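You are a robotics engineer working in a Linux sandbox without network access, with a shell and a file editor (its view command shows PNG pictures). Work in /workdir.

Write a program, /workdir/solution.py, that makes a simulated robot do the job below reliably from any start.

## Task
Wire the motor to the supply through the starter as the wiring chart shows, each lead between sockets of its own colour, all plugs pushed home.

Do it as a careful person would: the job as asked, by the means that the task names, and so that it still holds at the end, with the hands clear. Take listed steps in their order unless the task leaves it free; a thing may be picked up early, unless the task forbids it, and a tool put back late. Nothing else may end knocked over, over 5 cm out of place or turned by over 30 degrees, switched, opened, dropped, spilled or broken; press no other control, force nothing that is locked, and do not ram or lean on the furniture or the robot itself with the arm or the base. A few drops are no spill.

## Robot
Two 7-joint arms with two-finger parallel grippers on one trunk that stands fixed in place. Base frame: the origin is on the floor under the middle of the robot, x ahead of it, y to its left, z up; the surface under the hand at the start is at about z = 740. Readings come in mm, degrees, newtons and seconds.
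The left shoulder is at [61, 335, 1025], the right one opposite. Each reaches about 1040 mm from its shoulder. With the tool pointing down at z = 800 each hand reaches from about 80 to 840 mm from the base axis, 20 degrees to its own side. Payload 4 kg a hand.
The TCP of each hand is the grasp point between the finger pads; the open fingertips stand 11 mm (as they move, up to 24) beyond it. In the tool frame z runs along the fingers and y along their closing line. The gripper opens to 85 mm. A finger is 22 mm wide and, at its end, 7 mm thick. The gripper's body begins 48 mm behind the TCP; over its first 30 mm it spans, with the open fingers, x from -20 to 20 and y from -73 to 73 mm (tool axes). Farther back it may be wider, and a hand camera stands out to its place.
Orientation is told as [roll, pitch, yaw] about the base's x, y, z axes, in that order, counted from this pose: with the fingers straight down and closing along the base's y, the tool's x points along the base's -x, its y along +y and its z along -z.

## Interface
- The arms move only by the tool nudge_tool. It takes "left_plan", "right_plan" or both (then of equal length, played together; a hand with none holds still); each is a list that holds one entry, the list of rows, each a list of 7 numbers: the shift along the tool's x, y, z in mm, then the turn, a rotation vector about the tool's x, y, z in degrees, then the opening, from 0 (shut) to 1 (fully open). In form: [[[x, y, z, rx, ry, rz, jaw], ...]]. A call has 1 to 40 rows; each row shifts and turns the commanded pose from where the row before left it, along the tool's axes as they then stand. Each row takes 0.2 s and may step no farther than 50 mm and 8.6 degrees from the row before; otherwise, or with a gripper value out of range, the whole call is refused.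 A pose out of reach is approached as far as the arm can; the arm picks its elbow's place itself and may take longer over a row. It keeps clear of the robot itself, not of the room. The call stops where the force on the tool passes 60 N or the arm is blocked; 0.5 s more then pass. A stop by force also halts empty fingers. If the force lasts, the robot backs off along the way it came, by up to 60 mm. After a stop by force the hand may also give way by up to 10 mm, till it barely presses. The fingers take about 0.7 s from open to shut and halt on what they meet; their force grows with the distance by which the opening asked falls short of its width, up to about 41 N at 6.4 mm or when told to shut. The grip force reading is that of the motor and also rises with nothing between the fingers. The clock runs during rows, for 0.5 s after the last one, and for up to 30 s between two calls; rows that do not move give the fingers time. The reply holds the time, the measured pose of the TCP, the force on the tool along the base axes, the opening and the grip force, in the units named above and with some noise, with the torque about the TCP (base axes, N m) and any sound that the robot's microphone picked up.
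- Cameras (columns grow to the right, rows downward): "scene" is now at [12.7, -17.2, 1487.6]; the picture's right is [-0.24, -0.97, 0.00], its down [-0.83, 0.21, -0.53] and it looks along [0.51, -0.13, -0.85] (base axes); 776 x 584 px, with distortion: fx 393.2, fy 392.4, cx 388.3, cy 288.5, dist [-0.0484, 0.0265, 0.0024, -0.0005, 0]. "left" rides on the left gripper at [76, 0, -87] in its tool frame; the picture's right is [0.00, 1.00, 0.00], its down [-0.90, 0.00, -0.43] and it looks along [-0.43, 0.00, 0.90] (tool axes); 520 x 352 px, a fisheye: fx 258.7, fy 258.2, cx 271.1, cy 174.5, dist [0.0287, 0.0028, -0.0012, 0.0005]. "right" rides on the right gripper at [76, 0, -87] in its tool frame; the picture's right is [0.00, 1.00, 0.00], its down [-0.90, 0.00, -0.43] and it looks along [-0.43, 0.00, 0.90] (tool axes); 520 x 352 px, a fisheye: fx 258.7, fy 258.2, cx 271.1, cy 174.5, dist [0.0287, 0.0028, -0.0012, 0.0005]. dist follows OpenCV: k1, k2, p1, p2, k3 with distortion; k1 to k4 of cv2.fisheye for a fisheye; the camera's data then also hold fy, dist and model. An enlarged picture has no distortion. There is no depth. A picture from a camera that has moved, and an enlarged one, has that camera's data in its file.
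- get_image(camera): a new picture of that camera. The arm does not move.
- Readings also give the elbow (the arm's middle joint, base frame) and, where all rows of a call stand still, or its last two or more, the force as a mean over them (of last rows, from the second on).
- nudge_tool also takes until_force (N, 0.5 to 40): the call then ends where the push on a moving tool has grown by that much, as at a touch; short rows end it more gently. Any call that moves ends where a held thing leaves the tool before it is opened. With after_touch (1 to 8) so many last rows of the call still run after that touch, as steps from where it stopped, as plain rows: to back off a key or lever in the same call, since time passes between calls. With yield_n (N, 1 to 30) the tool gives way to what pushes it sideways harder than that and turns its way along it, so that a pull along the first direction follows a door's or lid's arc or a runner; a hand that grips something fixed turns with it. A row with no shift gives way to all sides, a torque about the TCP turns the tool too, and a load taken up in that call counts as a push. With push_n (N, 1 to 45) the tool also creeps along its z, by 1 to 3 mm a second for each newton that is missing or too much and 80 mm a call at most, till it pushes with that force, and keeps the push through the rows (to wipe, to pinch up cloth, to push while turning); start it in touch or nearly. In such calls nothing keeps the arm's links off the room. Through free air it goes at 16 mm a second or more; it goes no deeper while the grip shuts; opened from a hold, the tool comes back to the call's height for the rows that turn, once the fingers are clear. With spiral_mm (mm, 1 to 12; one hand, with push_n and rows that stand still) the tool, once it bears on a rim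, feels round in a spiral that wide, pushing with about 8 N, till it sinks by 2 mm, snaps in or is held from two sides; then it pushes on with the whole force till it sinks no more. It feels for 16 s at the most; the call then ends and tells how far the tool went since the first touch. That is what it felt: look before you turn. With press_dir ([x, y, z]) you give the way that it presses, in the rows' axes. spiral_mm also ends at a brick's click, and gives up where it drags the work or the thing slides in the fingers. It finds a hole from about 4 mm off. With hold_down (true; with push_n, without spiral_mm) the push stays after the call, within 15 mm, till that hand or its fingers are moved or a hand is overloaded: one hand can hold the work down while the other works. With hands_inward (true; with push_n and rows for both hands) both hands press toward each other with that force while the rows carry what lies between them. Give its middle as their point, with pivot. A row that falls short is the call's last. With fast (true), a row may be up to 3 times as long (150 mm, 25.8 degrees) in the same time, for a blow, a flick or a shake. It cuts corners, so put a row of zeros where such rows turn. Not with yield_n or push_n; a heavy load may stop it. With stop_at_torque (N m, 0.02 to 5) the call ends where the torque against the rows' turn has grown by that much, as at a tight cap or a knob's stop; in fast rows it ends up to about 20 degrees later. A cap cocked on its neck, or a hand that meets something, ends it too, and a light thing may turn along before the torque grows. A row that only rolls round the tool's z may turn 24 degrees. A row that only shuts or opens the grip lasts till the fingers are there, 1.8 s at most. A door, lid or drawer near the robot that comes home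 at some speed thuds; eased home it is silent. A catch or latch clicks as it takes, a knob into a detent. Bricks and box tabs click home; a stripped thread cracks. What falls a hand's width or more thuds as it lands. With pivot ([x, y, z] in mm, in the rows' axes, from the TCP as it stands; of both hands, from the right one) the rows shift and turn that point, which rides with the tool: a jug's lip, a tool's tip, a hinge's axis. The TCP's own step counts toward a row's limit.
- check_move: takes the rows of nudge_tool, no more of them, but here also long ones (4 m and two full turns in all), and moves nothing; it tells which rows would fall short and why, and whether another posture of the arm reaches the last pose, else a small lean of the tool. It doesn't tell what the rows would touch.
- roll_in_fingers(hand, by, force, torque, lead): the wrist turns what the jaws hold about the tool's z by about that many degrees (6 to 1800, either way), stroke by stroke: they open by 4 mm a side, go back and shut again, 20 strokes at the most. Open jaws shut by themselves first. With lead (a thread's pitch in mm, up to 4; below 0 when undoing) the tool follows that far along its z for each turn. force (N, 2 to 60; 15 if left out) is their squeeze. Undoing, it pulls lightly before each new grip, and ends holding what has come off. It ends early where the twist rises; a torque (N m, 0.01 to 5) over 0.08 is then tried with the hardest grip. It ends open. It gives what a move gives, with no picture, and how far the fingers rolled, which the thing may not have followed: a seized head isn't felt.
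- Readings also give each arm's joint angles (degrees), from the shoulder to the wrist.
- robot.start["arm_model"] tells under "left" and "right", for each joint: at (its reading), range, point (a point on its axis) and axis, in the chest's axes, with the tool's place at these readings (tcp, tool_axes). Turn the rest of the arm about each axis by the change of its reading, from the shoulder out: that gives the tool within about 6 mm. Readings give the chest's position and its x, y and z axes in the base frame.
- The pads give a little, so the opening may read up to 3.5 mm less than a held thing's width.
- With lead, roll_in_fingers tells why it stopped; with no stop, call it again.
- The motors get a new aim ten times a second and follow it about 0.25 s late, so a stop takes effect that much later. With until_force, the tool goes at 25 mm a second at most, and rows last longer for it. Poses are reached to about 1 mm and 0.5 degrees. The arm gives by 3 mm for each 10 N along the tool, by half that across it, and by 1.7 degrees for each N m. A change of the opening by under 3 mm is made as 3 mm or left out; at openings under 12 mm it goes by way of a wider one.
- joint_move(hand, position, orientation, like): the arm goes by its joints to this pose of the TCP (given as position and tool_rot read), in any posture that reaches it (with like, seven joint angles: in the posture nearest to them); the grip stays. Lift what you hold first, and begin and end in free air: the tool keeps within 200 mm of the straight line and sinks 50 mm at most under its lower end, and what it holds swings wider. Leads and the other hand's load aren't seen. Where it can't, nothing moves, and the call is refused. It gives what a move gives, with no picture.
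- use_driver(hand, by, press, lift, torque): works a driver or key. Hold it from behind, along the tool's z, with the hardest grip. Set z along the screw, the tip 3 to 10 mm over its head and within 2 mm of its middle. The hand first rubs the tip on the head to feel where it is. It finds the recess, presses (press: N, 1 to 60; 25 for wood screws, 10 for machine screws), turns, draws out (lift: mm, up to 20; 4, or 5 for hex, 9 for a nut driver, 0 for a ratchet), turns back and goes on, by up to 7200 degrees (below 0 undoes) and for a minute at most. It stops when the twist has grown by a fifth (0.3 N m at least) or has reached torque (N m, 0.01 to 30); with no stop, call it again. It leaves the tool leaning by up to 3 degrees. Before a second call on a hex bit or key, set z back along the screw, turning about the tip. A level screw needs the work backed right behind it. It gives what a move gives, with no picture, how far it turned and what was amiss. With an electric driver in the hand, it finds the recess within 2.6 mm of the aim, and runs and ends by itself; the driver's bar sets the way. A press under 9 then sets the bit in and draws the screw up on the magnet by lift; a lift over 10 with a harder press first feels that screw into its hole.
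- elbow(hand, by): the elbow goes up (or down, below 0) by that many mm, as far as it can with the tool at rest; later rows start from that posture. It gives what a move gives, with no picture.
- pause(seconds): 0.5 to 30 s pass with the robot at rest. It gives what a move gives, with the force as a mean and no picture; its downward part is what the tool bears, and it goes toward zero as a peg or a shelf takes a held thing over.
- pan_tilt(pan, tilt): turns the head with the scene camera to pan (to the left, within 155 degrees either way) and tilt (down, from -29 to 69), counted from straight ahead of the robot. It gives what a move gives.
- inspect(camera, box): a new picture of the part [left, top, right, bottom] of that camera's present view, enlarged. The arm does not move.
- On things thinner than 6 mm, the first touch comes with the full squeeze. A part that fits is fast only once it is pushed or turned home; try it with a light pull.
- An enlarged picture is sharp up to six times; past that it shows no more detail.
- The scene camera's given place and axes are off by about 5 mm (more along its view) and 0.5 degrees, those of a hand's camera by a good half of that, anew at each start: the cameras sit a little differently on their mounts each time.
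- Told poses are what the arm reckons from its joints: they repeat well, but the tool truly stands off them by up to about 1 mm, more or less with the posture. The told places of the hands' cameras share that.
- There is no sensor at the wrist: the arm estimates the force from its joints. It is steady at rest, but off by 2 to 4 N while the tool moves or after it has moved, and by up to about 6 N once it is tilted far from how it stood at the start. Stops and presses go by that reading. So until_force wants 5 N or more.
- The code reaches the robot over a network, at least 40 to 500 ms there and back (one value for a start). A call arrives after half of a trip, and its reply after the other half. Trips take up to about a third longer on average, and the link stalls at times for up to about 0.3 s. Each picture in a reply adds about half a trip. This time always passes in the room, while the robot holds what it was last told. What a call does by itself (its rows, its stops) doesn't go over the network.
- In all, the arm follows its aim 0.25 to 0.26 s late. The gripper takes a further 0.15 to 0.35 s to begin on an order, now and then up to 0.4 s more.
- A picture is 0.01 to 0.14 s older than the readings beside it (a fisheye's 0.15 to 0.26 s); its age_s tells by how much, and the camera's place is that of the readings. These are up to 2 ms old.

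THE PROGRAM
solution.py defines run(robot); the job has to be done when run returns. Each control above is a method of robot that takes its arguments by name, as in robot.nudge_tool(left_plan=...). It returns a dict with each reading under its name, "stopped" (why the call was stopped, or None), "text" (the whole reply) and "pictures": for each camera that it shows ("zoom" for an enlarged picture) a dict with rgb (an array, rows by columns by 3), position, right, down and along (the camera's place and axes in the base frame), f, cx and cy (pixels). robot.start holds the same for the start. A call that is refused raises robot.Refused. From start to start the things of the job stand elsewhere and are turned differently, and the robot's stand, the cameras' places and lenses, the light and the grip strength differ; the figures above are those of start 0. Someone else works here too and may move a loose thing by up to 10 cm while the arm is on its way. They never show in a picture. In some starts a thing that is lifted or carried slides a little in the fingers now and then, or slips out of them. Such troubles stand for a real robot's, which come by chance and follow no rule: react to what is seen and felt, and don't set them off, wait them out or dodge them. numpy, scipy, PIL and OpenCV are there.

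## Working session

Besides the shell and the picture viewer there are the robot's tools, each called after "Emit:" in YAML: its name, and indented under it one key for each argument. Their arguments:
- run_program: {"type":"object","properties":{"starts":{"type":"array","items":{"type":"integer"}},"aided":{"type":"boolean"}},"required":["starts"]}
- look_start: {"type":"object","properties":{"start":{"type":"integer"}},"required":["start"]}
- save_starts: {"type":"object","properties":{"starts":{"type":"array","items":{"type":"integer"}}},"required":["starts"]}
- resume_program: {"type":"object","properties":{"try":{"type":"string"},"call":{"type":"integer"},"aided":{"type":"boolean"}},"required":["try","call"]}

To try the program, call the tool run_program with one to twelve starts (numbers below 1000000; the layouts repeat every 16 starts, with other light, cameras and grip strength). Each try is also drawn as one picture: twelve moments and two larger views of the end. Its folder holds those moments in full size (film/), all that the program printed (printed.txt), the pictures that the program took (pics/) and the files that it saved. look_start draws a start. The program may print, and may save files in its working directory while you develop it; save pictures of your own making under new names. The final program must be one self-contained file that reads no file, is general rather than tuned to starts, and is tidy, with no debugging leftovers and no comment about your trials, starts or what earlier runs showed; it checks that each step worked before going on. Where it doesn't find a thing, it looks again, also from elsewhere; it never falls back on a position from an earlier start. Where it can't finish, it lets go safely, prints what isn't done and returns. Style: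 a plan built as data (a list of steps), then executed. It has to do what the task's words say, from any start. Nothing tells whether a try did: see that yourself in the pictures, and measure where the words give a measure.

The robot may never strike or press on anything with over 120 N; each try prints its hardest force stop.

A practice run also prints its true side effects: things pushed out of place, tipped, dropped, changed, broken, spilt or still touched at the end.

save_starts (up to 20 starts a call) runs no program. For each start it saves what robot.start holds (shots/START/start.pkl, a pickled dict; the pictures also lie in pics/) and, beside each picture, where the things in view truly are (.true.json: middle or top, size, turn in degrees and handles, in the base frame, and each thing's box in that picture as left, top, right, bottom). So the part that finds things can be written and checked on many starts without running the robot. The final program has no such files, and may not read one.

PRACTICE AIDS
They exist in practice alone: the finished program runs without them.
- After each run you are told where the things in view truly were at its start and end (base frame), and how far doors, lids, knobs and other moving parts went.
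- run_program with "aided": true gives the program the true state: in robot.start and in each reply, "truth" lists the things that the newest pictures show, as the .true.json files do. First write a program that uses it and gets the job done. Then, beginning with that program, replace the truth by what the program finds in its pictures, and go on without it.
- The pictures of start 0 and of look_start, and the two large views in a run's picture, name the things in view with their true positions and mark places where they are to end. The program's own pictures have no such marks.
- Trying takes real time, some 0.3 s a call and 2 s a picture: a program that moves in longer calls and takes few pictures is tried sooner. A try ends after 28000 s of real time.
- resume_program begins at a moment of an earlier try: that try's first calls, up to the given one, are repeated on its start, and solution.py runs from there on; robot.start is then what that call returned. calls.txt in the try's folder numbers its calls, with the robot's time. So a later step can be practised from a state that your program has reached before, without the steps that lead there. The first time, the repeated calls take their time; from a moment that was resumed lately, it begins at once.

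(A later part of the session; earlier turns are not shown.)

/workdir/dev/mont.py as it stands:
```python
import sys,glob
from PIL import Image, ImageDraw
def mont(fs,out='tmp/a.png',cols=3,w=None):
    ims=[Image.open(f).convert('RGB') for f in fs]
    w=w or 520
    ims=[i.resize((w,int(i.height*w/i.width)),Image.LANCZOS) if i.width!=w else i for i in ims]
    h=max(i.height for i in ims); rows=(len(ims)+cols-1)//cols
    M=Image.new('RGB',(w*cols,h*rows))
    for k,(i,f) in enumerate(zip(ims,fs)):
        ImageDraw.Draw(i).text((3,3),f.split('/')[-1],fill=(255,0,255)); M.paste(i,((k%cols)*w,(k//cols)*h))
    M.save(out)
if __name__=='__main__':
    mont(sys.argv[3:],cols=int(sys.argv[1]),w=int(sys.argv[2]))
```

View /workdir/tmp/a.png

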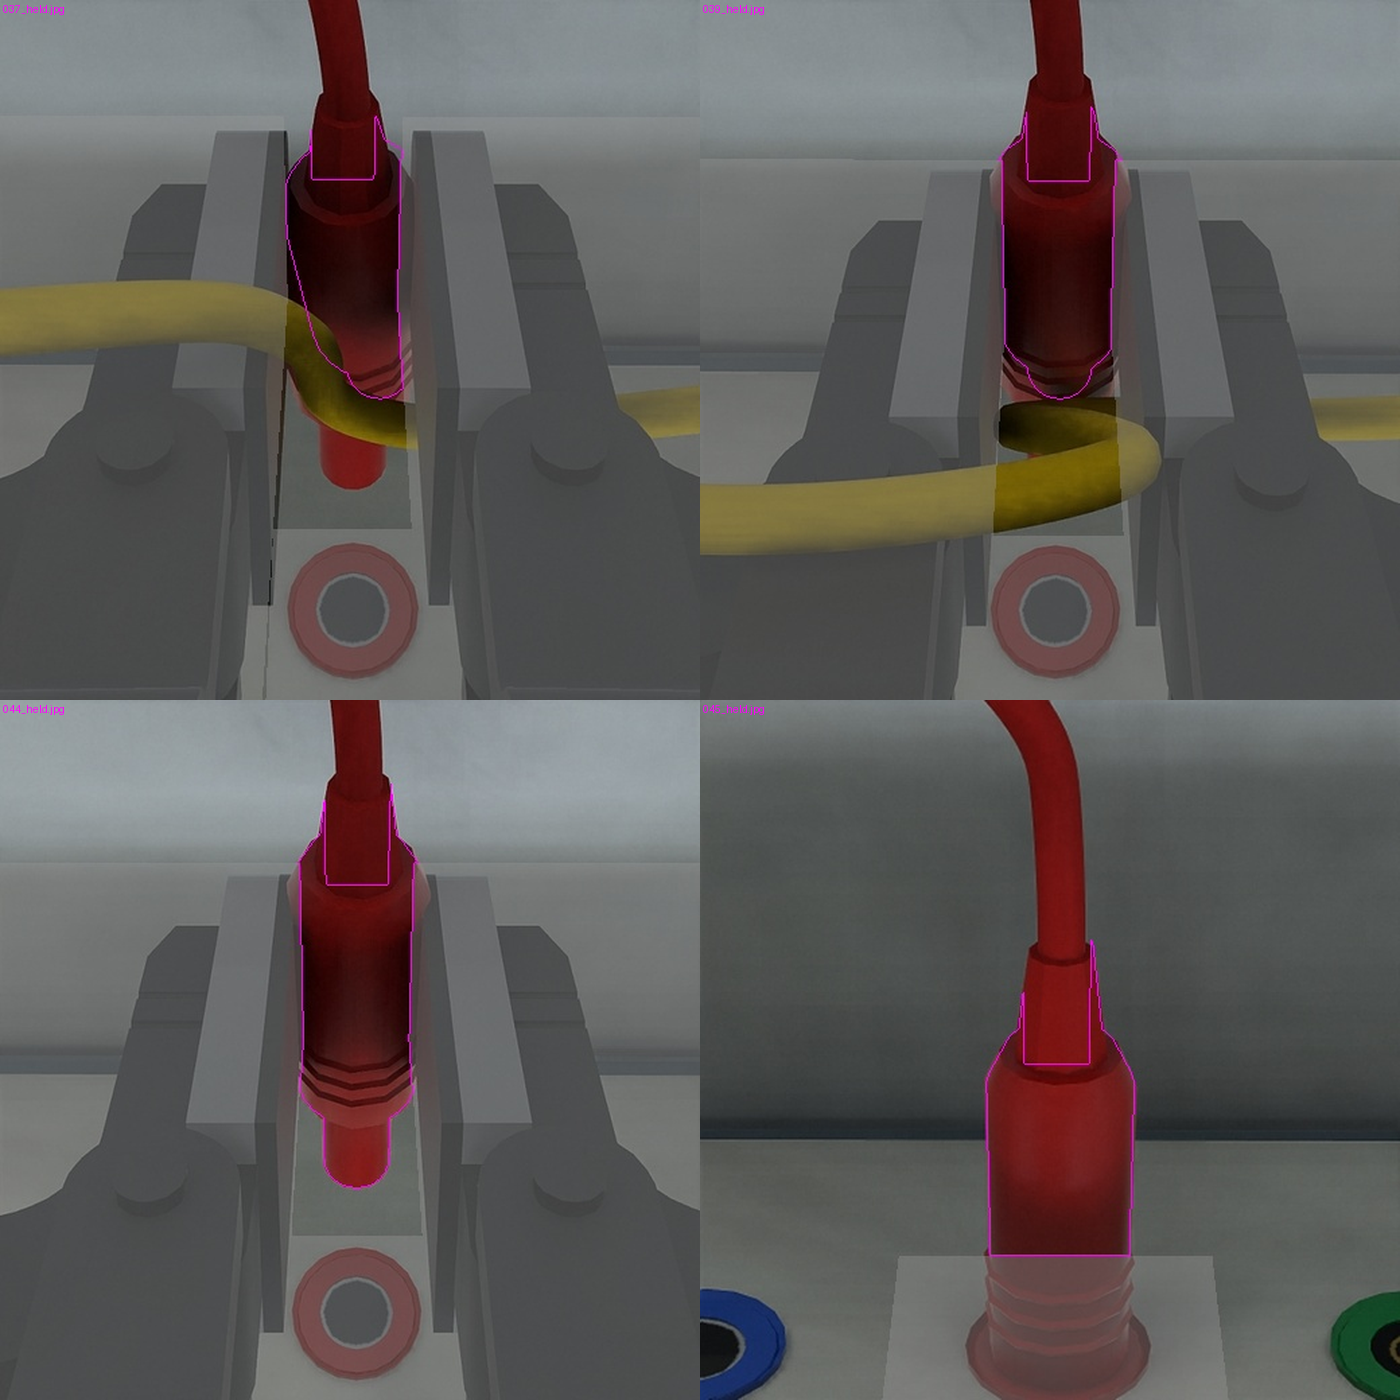

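```bash
cd /workdir && grep -n 'inspect' runs/044_start208/calls.txt | awk '$2>740 && $2<790'; sed -n '785,795p;886,960p' runs/044_start208/log.txt | grep -v saved | sed 's/ j \[[^]]*\]//; s/stops so far.*//' | cut -c1-250
```

```text
449:449 741.5 s inspect
450:450 741.8 s inspect
451:451 742.1 s inspect
455:455 748.2 s inspect
463:463 761.1 s inspect
471:471 777.9 s inspect
472:472 778.3 s inspect
473:473 778.5 s inspect
477:477 785.3 s inspect
  t1107.3 l grip [-20.3 -36.2  65.8] [ 0.  12.3  0. ] rot [ 0.   0.1 -0.1] e [-0.5 -0.4  0.8] F [ 0.7 -0.9 -0.3] w 24.5 0.1 
  t1108.8 l go 4 [-30.1 -36.  109.9] [ 0.  12.3  0. ] rot [-0.2 -0.  -0.2] e [-0.3  0.2  0.1] F [ 1.2  0.3 -1.3] w 24.5 0.1 
  t1109.6 l go 1 [-29.8 -35.1 124.7] [ 0. 10.  0.] rot [ 0.   0.1 -0.2] e [-1.5  0.9 -0.3] F [-0.1 -0.8 -1.2] w 24.5 0.0 
  fit [ 1.2  0.3 -0.2 -0. ]
  gap L2 [-1.2 -0.3  0. ] 0.05
  t1112.8 l rest stopped (left hand): the force on the tool passed its limit at 82 N (the readings are from after the stop); the commanded pose is now the measured one [-39.9  20.  161. ] [20. 20.  0.] rot [0. 0. 0.] e [0. 0. 0.] F [ 1.9  1.2 10.2] w
survey {'L1': 1.0, 'L2': 1.0, 'L3': 1.0, 'N': 1.0, '1': 1.0, '3': 1.0, '5': 1.0, 'A2': 1.0, '2': 1.0, '4': 1.0, '6': 1.0, 'U': 1.0, 'V': 1.0, 'W': 1.0} 3 bla 18 -875 -12 1.00; bla 18 -836 19 1.00; bla 72 74 -153 0.86
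CONNECT ('L2', '3') []
CONNECT ('C', 'A1') ['C', 'A1']
CONNECT ('L3', '5') []
CONNECT ('N', 'A2') []
CONNECT ('L2', '3') []
CONNECT ('C', 'A1') []
  t1216.7 l go 4 [-32.9  -2.8 117. ] [ 0. 10.  0.] rot [ 0.1  1.1 -0.2] e [-4.6 -2.8 -8. ] F [0.  0.2 0.1] w 25.2 0.0 
NOT DONE check ['L1'] the left hand did not arrive (out of reach)
  t1217.6 l grip [-32.4  -2.9 116.8] [ 0. 10.  0.] rot [ 0.1 -0.   0. ] e [ 0.5 -0.1 -0.2] F [ 0.3 -0.3  0.3] w 25.2 0.0 
  t1218.9 l go 3 [-32.4  -2.4 170.5] [ 0. 10.  0.] rot [ 0.1 -0.  -0.2] e [0.5 0.4 0.5] F [ 1.7  0.9 -0.7] w 25.2 0.0 
  t1220.2 l go 2 [-27.9 -35.9 124.3] [ 0. 10.  0.] rot [ 0.1  0.1 -0.2] e [ 0.4  0.1 -0.7] F [ 0.9 -0.9  0.8] w 25.2 0.1 
  fit [ 0.8  0.1  0.  -0. ]
  gap L2 [-0.8 -0.1  0. ] 0.05
  t1222.3 l go 1 [-28.  -72.2 125.4] [ 0. 10.  0.] rot [0.2 0.1 0.3] e [ 0.3 -0.2  0.4] F [ 0.7  1.2 -0.4] w 25.2 0.1 
  fit [ 0.7  0.4 -0.   0.2]
  gap L3 [-0.7 -0.4  0. ] 0.02
  t1224.7 l go 1 [ -28.4 -107.8  124.6] [ 0. 10.  0.] rot [ 0.2  0.1 -0.2] e [-0.1  0.2 -0.4] F [0.  0.5 0.3] w 25.2 0.0 
  fit [ 0.2  0.2 -0.   0.2]
  gap N [-0.2 -0.2  0. ] 0.06
  t1227.0 l go 1 [ -28.4 -143.5  125.5] [ 0. 10.  0.] rot [ 0.  -0.4  0.2] e [-0.1  0.5  0.5] F [0.7 0.6 0.2] w 25.2 0.1 
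  fit [ 0.5  0.2 -0.   0.1]
  gap C [-0.5 -0.2  0. ] 0.08
  t1233.1 l rest [-83.4 328.1 379.9] [20. 20.  0.] rot [0. 0. 0.] e [0. 0. 0.] F [ 3.3 -1.6 -0.4] w 25.2 0.0 
  t1236.8 r go 11 [ -26.9 -217.9  124. ] [ 0. 10.  0.] rot [-0.2 -0.2 -0.4] e [ 1.4 -1.9 -1. ] F [ 1.8 -0.2  0.8] w 23.9 0.1 
  fit [-1.8  0.3  0.1  0.5]
  gap 1 [ 1.8 -0.3  0. ] 0.01
  t1239.9 r go 1 [ -29.2 -252.8  124. ] [ 0. 10.  0.] rot [0.3 0.1 0.1] e [-0.9 -0.8 -1. ] F [0.4 0.3 0.2] w 23.9 0.0 
  fit [ 0.7  0.7 -0.  -0.3]
  gap 3 [-0.7 -0.7  0. ] 0.05
  t1242.2 r go 1 [ -28.1 -288.1  125.3] [ 0. 10.  0.] rot [0.1 0.  0.2] e [ 0.2 -0.1  0.3] F [1.2 1.  1.5] w 23.9 0.0 
  fit [ 0.9  0.5 -0.   0. ]
  gap 5 [-0.9 -0.5  0. ] 0.02
  t1244.3 r go 1 [ -28.8 -323.7  125.3] [ 0. 10.  0.] rot [0.1 0.  0.2] e [-0.5  0.3  0.3] F [-1.  -1.1 -0.4] w 23.9 0.1 
  fit [ 0.6  0.6  0.  -0.2]
  gap A2 [-0.6 -0.6  0. ] 0.02
  t1246.5 r go 1 [ -28.8 -360.   125. ] [ 0. 10.  0.] rot [0.1 0.1 0.2] e [-0.5 -0.   0. ] F [ 0.   0.2 -0.2] w 23.9 0.0 
  fit [1.1 0.6 0.  0.1]
  gap A1 [-1.1 -0.6  0. ] 0.07
  t1248.8 r go 1 [ -27.7 -396.7  124.8] [ 0. 10.  0.] rot [0.1 0.1 0.1] e [ 0.6 -0.7 -0.2] F [ 0.4  0.4 -2.1] w 23.9 0.0 
  fit [-0.2  0.4 -0.   0. ]
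  gap 2 [ 0.2 -0.4  0. ] 0.01
  t1250.9 r go 1 [ -29.  -431.7  124.8] [ 0. 10.  0.] rot [ 0.1 -0.5  0.2] e [-0.7  0.3 -0.2] F [-0.6 -1.6  1.2] w 23.9 0.1 
  fit [ 0.4  0.2  0.  -0.1]
  gap 4 [-0.4 -0.2  0. ] 0.06
  t1253.0 r go 1 [ -28.3 -467.6  125.4] [ 0. 10.  0.] rot [0.2 0.1 0.1] e [0.  0.4 0.4] F [0.3 0.4 0.5] w 23.9 0.1 
  fit [ 0.   0.4  0.  -0.1]
  gap 6 [-0.  -0.4  0. ] 0.02
  t1255.3 r go 2 [ -28.2 -540.3  125.4] [ 0. 10.  0.] rot [ 0.1 -0.  -0.4] e [ 0.1 -0.3  0.4] F [-0.4 -1.2 -1.2] w 23.9 0.0 
  fit [ 0.2  0.4  0.  -0.1]
  gap U [-0.2 -0.4  0. ] 0.01
  t1257.5 r go 1 [ -28.4 -575.5  124.8] [ 0. 10.  0.] rot [ 0.4 -0.1  0.2] e [-0.1  0.5 -0.2] F [ 0.2 -0.5  0.1] w 23.9 0.0 
  fit [-0.2  0.5  0.  -0.2]
  gap V [ 0.2 -0.5  0. ] 0.06
  t1259.5 r go 1 [ -27.7 -612.1  125.3] [ 0. 10.  0.] rot [ 0.  -0.   0.2] e [ 0.6 -0.1  0.3] F [-0.3  0.7  1.2] w 23.9 0.1 
  fit [-0.2  0.5  0.  -0.1]
  gap W [ 0.2 -0.5  0. ] 0.02
  t1262.8 r rest [ -84.4 -632.4  380.5] [-20.  20.   0.] rot [0. 0. 0.] e [0. 0. 0.] F [ 0.8 -1.1  0.1] w 23.9 0.0 
survey {'L1': 1.0, 'L2': 1.0, 'L3': 1.0, 'N': 1.0, 'C': 0.86, '1': 1.0, '3': 1.0, '5': 1.0, 'A2': 1.0, 'A1': 0.98, '2': 1.0, '4': 1.0, '6': 1.0, 'U': 1.0, 'V': 1.0, 'W': 1.0} 0 
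```

```bash
cd /workdir && sed -n '876,892p' runs/044_start208/log.txt | sed 's/stops so far.*//' | cut -c1-250; sed -n '762,770p' runs/044_start208/calls.txt; python3 dev/mont.py 2 700 runs/044_start208/pics/{455,477}_zoom.png runs/044_start208/080_map.jpg runs/044_start208/058_map.jpg; cat dev/off.py
```

```text
saved 63 held
  gap A1 [-1.  -0.5  0. ] 0.07
  t1213.0 r rest [ -84.5 -632.1  380.1] [-20.  20.   0.] rot [0. 0. 0.] e [0. 0. 0.] F [ 0.5  1.7 -0.3] w 23.9 0.1 j [-82  28 -95  91  39  75 145] 
saved 64 map
survey {'L1': 1.0, 'L2': 1.0, 'L3': 1.0, 'N': 1.0, 'C': 0.86, '1': 1.0, '3': 1.0, '5': 1.0, 'A2': 1.0, 'A1': 0.97, '2': 1.0, '4': 1.0, '6': 1.0, 'U': 1.0, 'V': 1.0, 'W': 1.0} 1 bla 75 73 -152 0.88
CONNECT ('C', 'A1') []
CONNECT ('2', 'U') []
CONNECT ('4', 'V') []
CONNECT ('6', 'W') []
CONNECT ('L1', '1') []
CONNECT ('L3', '5') []
CONNECT ('N', 'A2') []
CONNECT ('L2', '3') []
CONNECT ('C', 'A1') []
  t1216.7 l go 4 [-32.9  -2.8 117. ] [ 0. 10.  0.] rot [ 0.1  1.1 -0.2] e [-4.6 -2.8 -8. ] F [0.  0.2 0.1] w 25.2 0.0 j [-12  49 -60  98  57  59 111] 
NOT DONE check ['L1'] the left hand did not arrive (out of reach)
  t1217.6 l grip [-32.4  -2.9 116.8] [ 0. 10.  0.] rot [ 0.1 -0.   0. ] e [ 0.5 -0.1 -0.2] F [ 0.3 -0.3  0.3] w 25.2 0.0 j [-12  49 -60  98  57  59 111] 
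762 1213.0 s joint_move
763 1213.2 s inspect
764 1213.4 s inspect
765 1213.7 s inspect
766 1216.7 s nudge_tool
767 1217.6 s nudge_tool
768 1218.9 s nudge_tool
769 1220.2 s nudge_tool
770 1221.0 s nudge_tool
import sys,glob,json,pickle,time
import numpy as np
from PIL import Image
np.set_printoptions(precision=1, suppress=True, linewidth=160)
for f in sorted(glob.glob('/workdir/src/p*.py')): exec(compile(open(f).read(),f,'exec'),globals())
def load(path):
    path=path.replace('.png','')
    d=json.load(open(path+'.json')); d={k:(np.array(v,float) if isinstance(v,list) else v) for k,v in d.items()}
    d['rgb']=np.array(Image.open(path+'.png').convert('RGB')); return d
def runs16():
    return [f'runs/{"011" if s<8 else "012"}_start{s}' for s in range(16)]
def tile(ims,cols,out='tmp/a.png'):
    h=max(i.shape[0] for i in ims); w=max(i.shape[1] for i in ims); rows=(len(ims)+cols-1)//cols
    M=np.zeros((h*rows,w*cols,3),np.uint8)
    for k,i in enumerate(ims):
        if i.ndim==2: i=np.dstack([i]*3)
        M[(k//cols)*h:(k//cols)*h+i.shape[0],(k%cols)*w:(k%cols)*w+i.shape[1]]=i
    Image.fromarray(M).save(out)
def draw(sv,scale=.5,extra=None):
    im=(sv.rgb*200).clip(0,255).astype(np.uint8)
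    im[sv.hidden|~sv.table]=im[sv.hidden|~sv.table]*.6
    for p in sv.plugs:
        a,b=[tuple(int(v) for v in sv.view.project(p.at(k))) for k in (-25,45)]
        cv2.arrowedLine(im,a,b,(255,0,255),2,tipLength=.15); cv2.putText(im,'%d'%(p.likeness*100),(b[0]-14,b[1]-4),0,.7,(0,0,0),2)
    return cv2.resize(im,None,fx=scale,fy=scale,interpolation=cv2.INTER_AREA)Traceback (most recent call last):
  File "/workdir/dev/mont.py", line 13, in <module>
    mont(sys.argv[3:],cols=int(sys.argv[1]),w=int(sys.argv[2]))
    ~~~~^^^^^^^^^^^^^^^^^^^^^^^^^^^^^^^^^^^^^^^^^^^^^^^^^^^^^^^
  File "/workdir/dev/mont.py", line 4, in mont
    ims=[Image.open(f).convert('RGB') for f in fs]
         ~~~~~~~~~~^^^
    fp = builtins.open(filename, "rb")
FileNotFoundError: [Errno 2] No such file or directory: 'runs/044_start208/pics/455_zoom.png'
```

View /workdir/tmp/a.png

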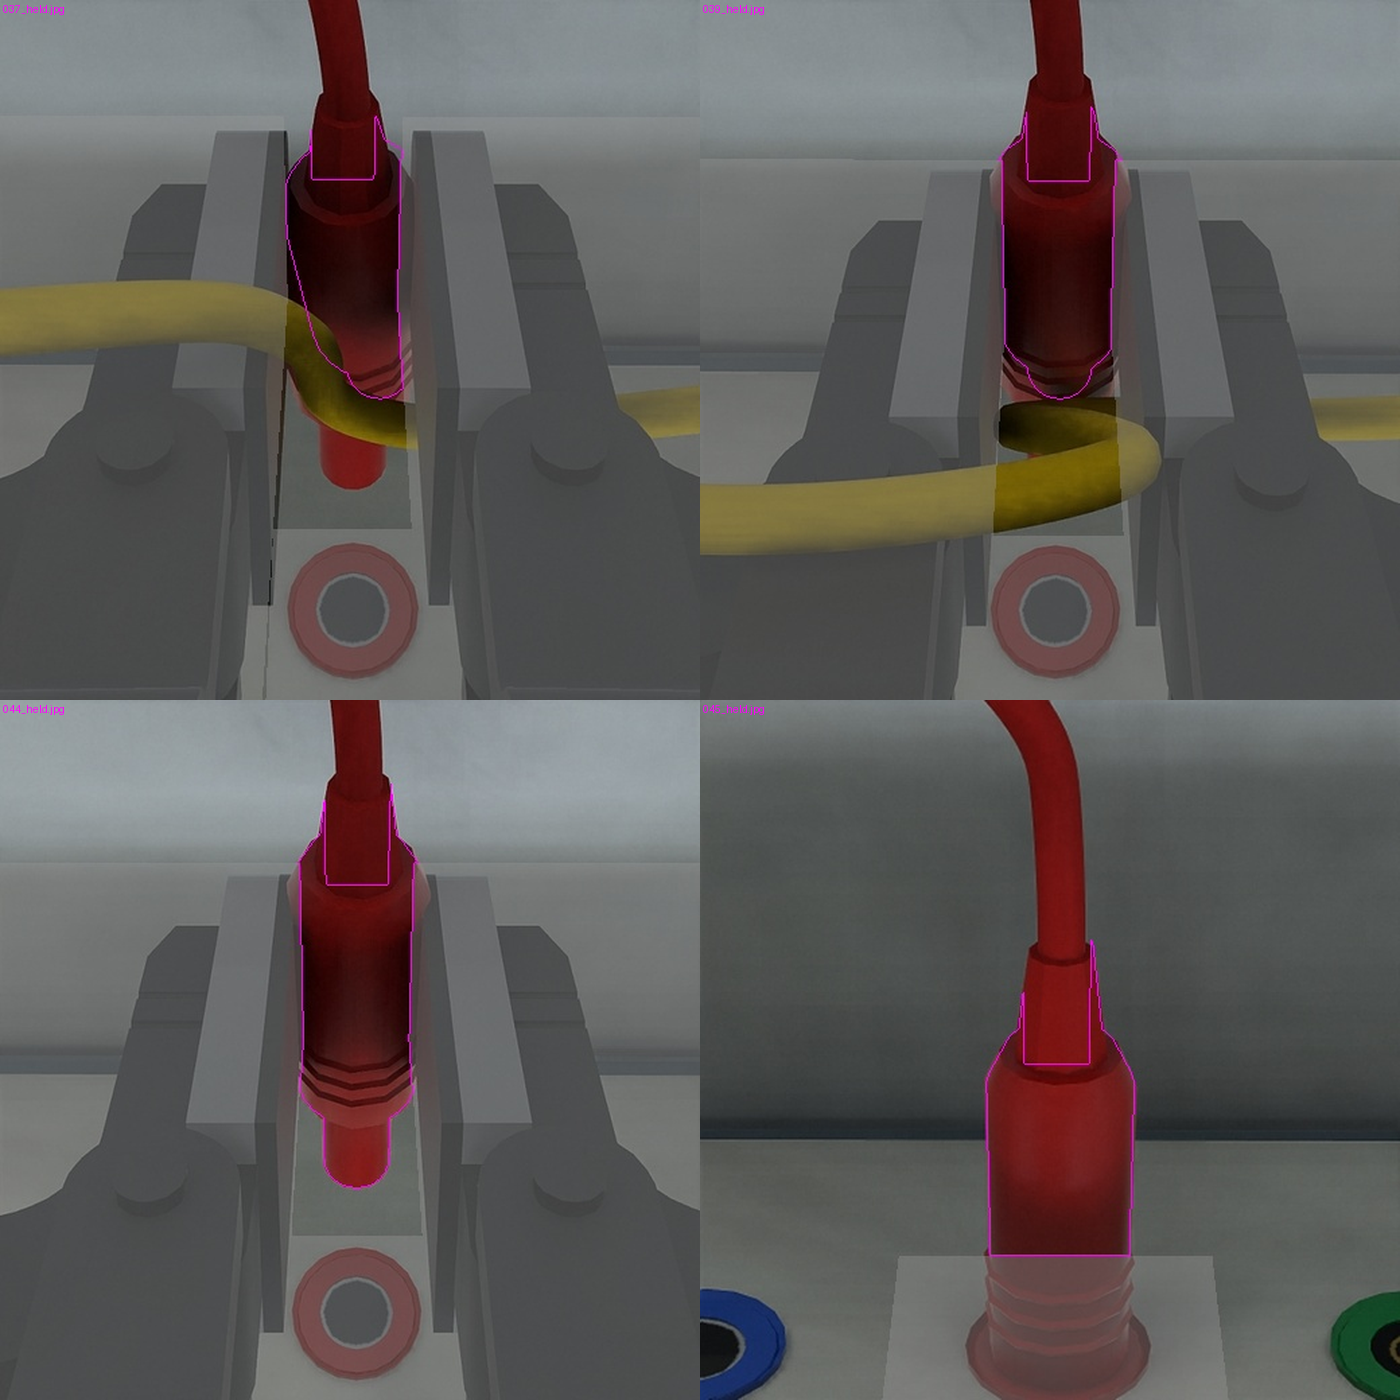

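```bash
cd /workdir && ls runs/044_start208/pics/*.png | xargs -n1 basename | tr '\n' ' '; echo; du -sh runs; df -h . | tail -1; nproc
```

```text
000_left.png 000_right.png 000_scene.png 005_scene.png 006_zoom.png 007_zoom.png 008_zoom.png 012_left.png 015_left.png 019_left.png 022_left.png 026_left.png 031_right.png 034_right.png 038_right.png 041_right.png 045_right.png 047_zoom.png 049_zoom.png 050_zoom.png 055_zoom.png 072_zoom.png 073_zoom.png 074_zoom.png 079_zoom.png 096_zoom.png 097_zoom.png 098_zoom.png 103_zoom.png 117_zoom.png 136_zoom.png 138_zoom.png 140_zoom.png 141_zoom.png 146_zoom.png 155_zoom.png 170_zoom.png 173_zoom.png 174_zoom.png 175_zoom.png 179_zoom.png 192_zoom.png 206_zoom.png 208_zoom.png 209_zoom.png 210_zoom.png 215_zoom.png 223_zoom.png 236_zoom.png 239_zoom.png 240_zoom.png 241_zoom.png 245_zoom.png 259_zoom.png 260_zoom.png 261_zoom.png 266_zoom.png 278_zoom.png 292_zoom.png 294_zoom.png 295_zoom.png 296_zoom.png 300_zoom.png 309_zoom.png 323_zoom.png 325_zoom.png 326_zoom.png 327_zoom.png 331_zoom.png 345_zoom.png 346_zoom.png 347_zoom.png 351_zoom.png 363_zoom.png 377_zoom.png 379_zoom.png 380_zoom.png 381_zoom.png 385_zoom.png 394_zoom.png 409_zoom.png 412_zoom.png 413_zoom.png 414_zoom.png 418_zoom.png 422_zoom.png 423_zoom.png 424_zoom.png 428_zoom.png 432_zoom.png 433_zoom.png 434_zoom.png 452_zoom.png 453_zoom.png 454_zoom.png 458_zoom.png 465_zoom.png 466_zoom.png 467_zoom.png 471_zoom.png 482_zoom.png 497_zoom.png 499_zoom.png 500_zoom.png 501_zoom.png 505_zoom.png 514_zoom.png 522_zoom.png 523_zoom.png 524_zoom.png 528_zoom.png 536_zoom.png 545_zoom.png 546_zoom.png 547_zoom.png 562_zoom.png 576_zoom.png 578_zoom.png 579_zoom.png 580_zoom.png 584_zoom.png 593_zoom.png 607_zoom.png 609_zoom.png 610_zoom.png 611_zoom.png 615_zoom.png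 627_zoom.png 644_zoom.png 646_zoom.png 647_zoom.png 648_zoom.png 652_zoom.png 661_zoom.png 677_zoom.png 679_zoom.png 680_zoom.png 681_zoom.png 685_zoom.png 697_zoom.png 712_zoom.png 714_zoom.png 715_zoom.png 716_zoom.png 720_zoom.png 728_zoom.png 746_zoom.png 748_zoom.png 749_zoom.png 750_zoom.png 763_zoom.png 774_zoom.png 790_zoom.png 792_zoom.png 793_zoom.png 794_zoom.png 798_zoom.png 806_zoom.png 820_zoom.png 822_zoom.png 823_zoom.png 824_zoom.png 831_zoom.png 834_zoom.png 837_zoom.png 840_zoom.png 844_zoom.png 847_zoom.png 850_zoom.png 853_zoom.png 856_zoom.png 859_zoom.png 862_zoom.png 865_zoom.png 868_zoom.png 871_zoom.png 874_zoom.png 876_zoom.png 877_zoom.png 878_zoom.png 
8.5G	runs
/dev/vda        252G   11G   71G  13% /
2
```

```bash
cd /workdir && grep -n 'CONNECT\|TROUBLE' runs/044_start264/log.txt | sed -n '20,60p' | cut -c1-200; for f in runs/0{2,3,4}*_start*/printed.txt; do grep -H 'looking again' $f; done | sed 's/.*: \(.*\); looking again/\1/' | sed 's/red\|yellow\|green\|blue\|black//' | cut -c1-80 | sort | uniq -c | sort -rn
```

```text
547:CONNECT ('L3', '5') []
548:CONNECT ('N', 'A2') ['N', 'A2']
585:CONNECT ('N', 'A2') ['A2']
621:CONNECT ('N', 'A2') []
622:CONNECT ('L2', '3') ['L2', '3']
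660:CONNECT ('L2', '3') ['L2']
699:CONNECT ('L2', '3') []
700:CONNECT ('C', 'A1') ['C', 'A1']
773:TROUBLE the right hand did not arrive (out of reach)
783:CONNECT ('C', 'A1') ['C', 'A1']
792:TROUBLE the black plug was missed
798:CONNECT ('C', 'A1') ['C', 'A1']
806:TROUBLE something is in the way of the fingers
812:CONNECT ('C', 'A1') ['C', 'A1']
832:CONNECT ('C', 'A1') ['C', 'A1']
840:TROUBLE something is in the way of the fingers
846:CONNECT ('C', 'A1') ['C', 'A1']
887:CONNECT ('C', 'A1') ['C']
926:CONNECT ('C', 'A1') []
927:CONNECT ('2', 'U') []
928:CONNECT ('4', 'V') []
929:CONNECT ('6', 'W') []
930:CONNECT ('L1', '1') []
931:CONNECT ('L3', '5') []
932:CONNECT ('N', 'A2') []
933:CONNECT ('L2', '3') []
934:CONNECT ('C', 'A1') []
     32 something is in the way of the fingers
     25 the  plug has slid in the fingers
     25 no  lead is seen that can be taken
     22 the plug slipped out of the fingers
     15 there is no room for the fingers at the  plug
     14 the  plug is not where it was seen
      3 the right hand did not arrive (out of reach)
      3 the  plug was missed
      1 no plug is seen in socket C
```

```bash
cd /workdir && python3 dev/mont.py 2 600 runs/044_start208/pics/{505,528}_zoom.png runs/044_start208/080_map.jpg runs/044_start208/058_map.jpg; sed -n '700,846p' runs/044_start264/log.txt | sed 's/ rot \[[^]]*\]//; s/ j \[[^]]*\]//; s/the force on the tool changed.*got//' | grep -v 'saved.*held' | cut -c1-170 | sed -n '1,100p'
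```

```text
CONNECT ('C', 'A1') ['C', 'A1']
  check right 14 right hand would fall short: row 2, 3, 4, 5 (row 2: joint 6, 7 at its end (1 is at the shoulder); short by 74.0 mm and 21.0 degrees; another posture of t
  check right 13 right hand would fall short: row 2, 3, 4, 5 (row 2: joint 6, 7 at its end (1 is at the shoulder); short by 74.0 mm and 21.0 degrees; another posture of t
  check right 13 right hand would fall short: row 2, 3, 4, 5 (row 2: joint 6, 7 at its end (1 is at the shoulder); short by 74.0 mm and 21.0 degrees; another posture of t
  check right 13 right hand would fall short: row 2, 3, 4, 5 (row 2: joint 7 at its end (1 is at the shoulder); short by 72.0 mm and 21.0 degrees; another posture of the 
  check right 13 right hand would fall short: row 2, 3, 4, 5 (row 2: joint 7 at its end (1 is at the shoulder); short by 72.0 mm and 21.0 degrees; another posture of the 
  check right 14 right hand would fall short: row 2, 3, 4, 5 (row 2: joint 6, 7 at its end (1 is at the shoulder); short by 74.0 mm and 21.0 degrees; another posture of t
  check right 14 right hand would fall short: row 2, 3, 4, 5 (row 2: joint 7 at its end (1 is at the shoulder); short by 72.0 mm and 21.0 degrees; another posture of the 
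  check right 14 right hand would fall short: row 2, 3, 4, 5 (row 2: joint 6, 7 at its end (1 is at the shoulder); short by 40.0 mm and 10.0 degrees; another posture of t
  check right 14 right hand would fall short: row 2, 3, 4, 5 (row 2: joint 6, 7 at its end (1 is at the shoulder); short by 78.0 mm and 22.0 degrees; another posture of t
  check right 24 right hand would fall short: row 11, 12, 13, 14, 15, 16 (row 11: joint 4, 6 at its end (1 is at the shoulder); short by 10.0 mm and 6.0 degrees; another 
  check right 13 right hand would fall short: row 2, 3, 4, 5 (row 2: joint 6, 7 at its end (1 is at the shoulder); short by 40.0 mm and 10.0 degrees; another posture of t
  check right 13 right hand would fall short: row 2, 3, 4, 5 (row 2: joint 6, 7 at its end (1 is at the shoulder); short by 40.0 mm and 10.0 degrees; another posture of t
  check right 23 right hand would fall short: row 11, 12, 13, 14, 15, 16 (row 11: joint 4, 6 at its end (1 is at the shoulder); short by 10.0 mm and 6.0 degrees; another 
  check right 23 right hand would fall short: row 11, 12, 13, 14, 15, 16 (row 11: joint 4, 6 at its end (1 is at the shoulder); short by 10.0 mm and 6.0 degrees; another 
  check right 13 right hand would fall short: row 2, 3, 4, 5 (row 2: joint 7 at its end (1 is at the shoulder); short by 38.0 mm and 9.0 degrees; another posture of the a
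  check right 13 right hand would fall short: row 2, 3, 4, 5 (row 2: joint 7 at its end (1 is at the shoulder); short by 38.0 mm and 9.0 degrees; another posture of the a
  check right 23 right hand would fall short: row 4, 5, 6, 11, 12, 13, 14, 15, 21, 22, 23 (row 4: joint 6 at its end (1 is at the shoulder); short by 7.0 mm and 7.0 degre
  check right 23 right hand would fall short: row 4, 5, 6, 11, 12, 13, 14, 15, 21, 22, 23 (row 4: joint 6 at its end (1 is at the shoulder); short by 7.0 mm and 7.0 degre
  check right 14 right hand would fall short: row 2, 3, 4, 5 (row 2: joint 7 at its end (1 is at the shoulder); short by 72.0 mm and 21.0 degrees; another posture of the 
  check right 14 right hand would fall short: row 2, 3, 4, 5 (row 2: joint 6, 7 at its end (1 is at the shoulder); short by 40.0 mm and 10.0 degrees; another posture of t
  check right 14 right hand would fall short: row 2, 3, 4, 5 (row 2: joint 6, 7 at its end (1 is at the shoulder); short by 78.0 mm and 22.0 degrees; another posture of t
  check right 24 right hand would fall short: row 11, 12, 13, 14, 15, 16 (row 11: joint 4, 6 at its end (1 is at the shoulder); short by 10.0 mm and 6.0 degrees; another 
  check right 14 right hand would fall short: row 2, 3, 4, 5 (row 2: joint 7 at its end (1 is at the shoulder); short by 38.0 mm and 9.0 degrees; another posture of the a
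  check right 24 right hand would fall short: row 4, 5, 6, 11, 12, 13, 14, 15 (row 4: joint 6 at its end (1 is at the shoulder); short by 7.0 mm and 7.0 degrees; another 
  check right 14 right hand would fall short: row 2, 3, 4, 5 (row 2: joint 6, 7 at its end (1 is at the shoulder); short by 48.0 mm and 11.0 degrees; another posture of t
  check right 24 right hand would fall short: row 12, 13, 14 (row 12: joint 6 at its end (1 is at the shoulder); short by 31.0 mm and 20.0 degrees; another posture of the
  check right 24 right hand would fall short: row 12, 13 (row 12: joint 6 at its end (1 is at the shoulder); short by 37.0 mm and 24.0 degrees; another posture of the arm
  check right 14 right hand would fall short: row 2, 3, 4, 5 (row 2: joint 7 at its end (1 is at the shoulder); short by 38.0 mm and 9.0 degrees; another posture of the a
  check right 24 right hand would fall short: row 4, 5, 6, 11, 12, 13, 14, 15 (row 4: joint 6 at its end (1 is at the shoulder); short by 7.0 mm and 7.0 degrees; another 
  check right 23 right hand would fall short: row 12, 13 (row 12: joint 6 at its end (1 is at the shoulder); short by 37.0 mm and 24.0 degrees; another posture of the arm
  check right 23 right hand would fall short: row 12, 13 (row 12: joint 6 at its end (1 is at the shoulder); short by 37.0 mm and 24.0 degrees; another posture of the arm
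  check right 14 right hand would fall short: row 2, 3, 4, 5 (row 2: joint 6, 7 at its end (1 is at the shoulder); short by 48.0 mm and 11.0 degrees; another posture of t
  check right 23 right hand would fall short: row 11, 12, 13, 14 (row 11: joint 6 at its end (1 is at the shoulder); short by 8.0 mm and 5.0 degrees; another posture of t
  check right 23 right hand would fall short: row 11, 12, 13, 14 (row 11: joint 6 at its end (1 is at the shoulder); short by 8.0 mm and 5.0 degrees; another posture of t
  check right 24 right hand would fall short: row 12, 13, 14 (row 12: joint 6 at its end (1 is at the shoulder); short by 31.0 mm and 20.0 degrees; another posture of the
  check right 24 right hand would fall short: row 12, 13 (row 12: joint 6 at its end (1 is at the shoulder); short by 37.0 mm and 24.0 degrees; another posture of the arm
  check right 23 right hand would fall short: row 11, 12, 13, 14, 15, 16, 21, 22, 23 (row 11: joint 4, 6 at its end (1 is at the shoulder); short by 24.0 mm and 16.0 degr
  check right 23 right hand would fall short: row 11, 12, 13, 14, 15, 16, 21, 22, 23 (row 11: joint 4, 6 at its end (1 is at the shoulder); short by 24.0 mm and 16.0 degr
  check right 24 right hand would fall short: row 11, 12, 13, 14, 15, 16 (row 11: joint 4, 6 at its end (1 is at the shoulder); short by 25.0 mm and 16.0 degrees; another
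  check right 24 right hand would fall short: row 11, 12, 13, 14 (row 11: joint 6 at its end (1 is at the shoulder); short by 8.0 mm and 5.0 degrees; another posture of t
  check right 13 right hand would fall short: row 2, 3, 4, 5 (row 2: joint 6, 7 at its end (1 is at the shoulder); short by 74.0 mm and 21.0 degrees; another posture of t
  check right 23 right hand would fall short: row 11, 12, 13, 14, 15, 16 (row 11: joint 4, 6 at its end (1 is at the shoulder); short by 10.0 mm and 6.0 degrees; another 
  check right 13 right hand would fall short: row 2, 3, 4, 5 (row 2: joint 7 at its end (1 is at the shoulder); short by 72.0 mm and 21.0 degrees; another posture of the 
  check right 13 right hand would fall short: row 2, 3, 4, 5 (row 2: joint 6, 7 at its end (1 is at the shoulder); short by 40.0 mm and 10.0 degrees; another posture of t
  check right 13 right hand would fall short: row 2, 3, 4, 5 (row 2: joint 6, 7 at its end (1 is at the shoulder); short by 78.0 mm and 22.0 degrees; another posture of t
  check right 23 right hand would fall short: row 4, 5, 6, 11, 12, 13, 14, 15 (row 4: joint 6 at its end (1 is at the shoulder); short by 7.0 mm and 7.0 degrees; another 
  check right 13 right hand would fall short: row 2, 3, 4, 5 (row 2: joint 6, 7 at its end (1 is at the shoulder); short by 74.0 mm and 21.0 degrees; another posture of t
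  check right 23 right hand would fall short: row 12, 13, 14 (row 12: joint 6 at its end (1 is at the shoulder); short by 31.0 mm and 20.0 degrees; another posture of the
  check right 13 right hand would fall short: row 2, 3, 4, 5 (row 2: joint 7 at its end (1 is at the shoulder); short by 38.0 mm and 9.0 degrees; another posture of the a
  check right 23 right hand would fall short: row 11, 12, 13, 14, 15, 16 (row 11: joint 4, 6 at its end (1 is at the shoulder); short by 10.0 mm and 6.0 degrees; another 
  check right 13 right hand would fall short: row 2, 3, 4, 5 (row 2: joint 6, 7 at its end (1 is at the shoulder); short by 48.0 mm and 11.0 degrees; another posture of t
  check right 13 right hand would fall short: row 2, 3, 4, 5 (row 2: joint 6, 7 at its end (1 is at the shoulder); short by 74.0 mm and 21.0 degrees; another posture of t
  check right 23 right hand would fall short: row 12, 13 (row 12: joint 6 at its end (1 is at the shoulder); short by 37.0 mm and 24.0 degrees; another posture of the arm
  check right 14 right hand would fall short: row 2, 3, 4, 5 (row 2: joint 6, 7 at its end (1 is at the shoulder); short by 84.0 mm and 25.0 degrees; another posture of t
  check right 13 right hand would fall short: row 2, 3, 4, 5 (row 2: joint 7 at its end (1 is at the shoulder); short by 72.0 mm and 21.0 degrees; another posture of the 
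  check right 13 right hand would fall short: row 2, 3, 4, 5 (row 2: joint 6, 7 at its end (1 is at the shoulder); short by 40.0 mm and 10.0 degrees; another posture of t
  check right 13 right hand would fall short: row 2, 3, 4, 5 (row 2: joint 6, 7 at its end (1 is at the shoulder); short by 78.0 mm and 22.0 degrees; another posture of t
  check right 23 right hand would fall short: row 11, 12, 13, 14, 15, 16 (row 11: joint 4, 6 at its end (1 is at the shoulder); short by 25.0 mm and 16.0 degrees; another
  check right 13 right hand would fall short: row 2, 3, 4, 5 (row 2: joint 7 at its end (1 is at the shoulder); short by 82.0 mm and 19.0 degrees; another posture of the 
  check right 23 right hand would fall short: row 11, 12, 13, 14, 15, 16 (row 11: joint 4, 6 at its end (1 is at the shoulder); short by 10.0 mm and 6.0 degrees; another 
  check right 13 right hand would fall short: row 2, 3, 4, 5 (row 2: joint 6, 7 at its end (1 is at the shoulder); short by 74.0 mm and 21.0 degrees; another posture of t
  check right 23 right hand would fall short: row 4, 5, 6, 11, 12, 13, 14, 15 (row 4: joint 6 at its end (1 is at the shoulder); short by 7.0 mm and 7.0 degrees; another 
  check right 23 every row is in reach
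chosen 40.03 [array([ -70., -332.,    0.]), 7.7323601608310994, np.float64(-1.0)]
pick right black [ -38.4 -730.2    7. ] 53.97 -11.0 0.0 -5 15.3 
  t1072.5 r go 48 [ -44.3 -739.3  113.7] [-306.   -5.    0.] e [-0.3 -1.4 -0.2] F [-0.7  0.5  0.8] w 24.3 0.0
  seen [3.6 0.7 0. ] -1.85 1.0
  t1075.2 r go 1 [ -40.6 -737.1   78.1] [-307.9   -5.     0. ] e [ 0.1 -0.1 -0.8] F [-1.2  0.4 -0.8] w 24.3 0.1
  t1078.3 r go 12 [ -40.9 -737.    24.7] [-307.9   -5.     0. ] e [-0.2  0.   0.8] F [-0.1  0.3  4. ] w 24.0 0.0
  t1079.7 r grip [ -41.  -736.6   25. ] [-307.9   -5.     0. ] e [-0.3  0.4  1.1] F [-0.3  1.5  4.7] w 13.4 29.6
  t1081.1 r go 3 [ -40.7 -736.8   72.6] [-307.9   -5.     0. ] e [-0.   0.2 -1.3] F [ 0.2  0.4 -1. ] w 13.4 29.8
  t1090.8 r go 72 [ -72.1 -738.9  253.1] [-20.6  35.    0. ] e [  25.8    6.4 -196.9] F [ 2.3 -0.4  0.1] w 13.4 29.9 right hand out of reach, approached as far as the arm
TROUBLE the right hand did not arrive (out of reach)
  t1091.8 r go 1 [ -75.5 -740.   253.4] [-20.6  35.    0. ] e [-0.5 -1.1  0.3] F [0.8 0.7 0. ] w 13.4 29.6
  t1092.8 r go 1 [ -75.  -739.6  253. ] [-20.6  35.    0. ] e [-0.  -0.7 -0.1] F [ 1.2 -0.2  0.1] w 13.4 29.8
  t1095.0 r go 7 [-153.8 -738.8  105.6] [ 0. 12.  0.] e [-0.   0.   0.8] F [-0.4  0.2  0.1] w 13.4 29.8
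  t1098.9 r go 16 stopped in row 16 (right hand): 
  t1100.3 r grip [-153.9 -739.2   41.1] [ 0. 12.  0.] e [ 0.1 -0.   0. ] F [ 0.8  0.3 -0.4] w 25.9 0.1
  t1102.3 r go 6 [-154.8 -739.7  170.8] [ 0. 12.  0.] e [-0.8 -0.5  0.8] F [ 0.5  0.5 -0.2] w 25.9 0.1
  t1104.8 r rest [-234.5 -681.7  380.6] [-20.  20.   0.] e [0. 0. 0.] F [ 0.   2.6 -0.3] w 25.9 0.0
saved 50 map
survey {'L1': 1.0, 'L2': 1.0, 'L3': 1.0, 'N': 1.0, '1': 1.0, '3': 1.0, '5': 1.0, 'A2': 1.0, '2': 1.0, '4': 1.0, '6': 1.0, 'U': 1.0, 'V': 1.0, 'W': 1.0} 2 bla -126 -752 -9
CONNECT ('C', 'A1') ['C', 'A1']
  check right 13 every row is in reach
chosen 42.88 ['A1', array([-188.8, -145.7,    0. ])]
pick right black [-143.4 -753.     7. ] -46.54 -11.0 0.0 15 7.52 
  t1110.0 r go 8 [-154.6 -740.3  114.1] [-46.5  15.    0. ] e [-0.4  1.1 -0.9] F [ 0.3  1.8 -0.4] w 25.9 0.1
  seen [0.5 0.  0. ] 0.65 0.9
  t1112.5 r go 1 [-153.1 -741.3   80.7] [-45.9  15.    0. ] e [0.7 0.2 0.7] F [ 0.1  0.5 -0.5] w 25.9 0.1
  t1116.4 r go 12 [-153.6 -741.2   26.1] [-45.9  15.    0. ] e [0.2 0.3 1.1] F [-0.4  0.7  3.5] w 26.2 15.0
  t1117.8 r grip [-153.6 -741.2   26.1] [-45.9  15.    0. ] e [0.2 0.3 1.1] F [-0.1  0.8  3.2] w 26.2 28.3
TROUBLE the black plug was missed
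  t1119.4 r grip [-153.4 -741.2   26. ] [-45.9  15.    0. ] e [ 0.2 -0.  -0.1] F [1.1 0.9 2.2] w 26.9 1.7
  t1121.4 r go 6 [-153.3 -742.1  170. ] [-45.9  15.    0. ] e [ 0.3 -0.9  0. ] F [-0.2  0.5  0. ] w 25.9 0.1
  t1124.1 r rest [-234.5 -681.3  380.2] [-20.  20.   0.] e [0. 0. 0.] F [ 0.2  1.  -1.5] w 25.9 0.2
saved 51 map
survey {'L1': 1.0, 'L2': 1.0, 'L3': 1.0, 'N': 1.0, '1': 1.0, '3': 1.0, '5': 1.0, 'A2': 1.0, '2': 1.0, '4': 1.0, '6': 1.0, 'U': 1.0, 'V': 1.0, 'W': 1.0} 2 bla -150 -758 -4
CONNECT ('C', 'A1') ['C', 'A1']
  check right 12 every row is in reach
```

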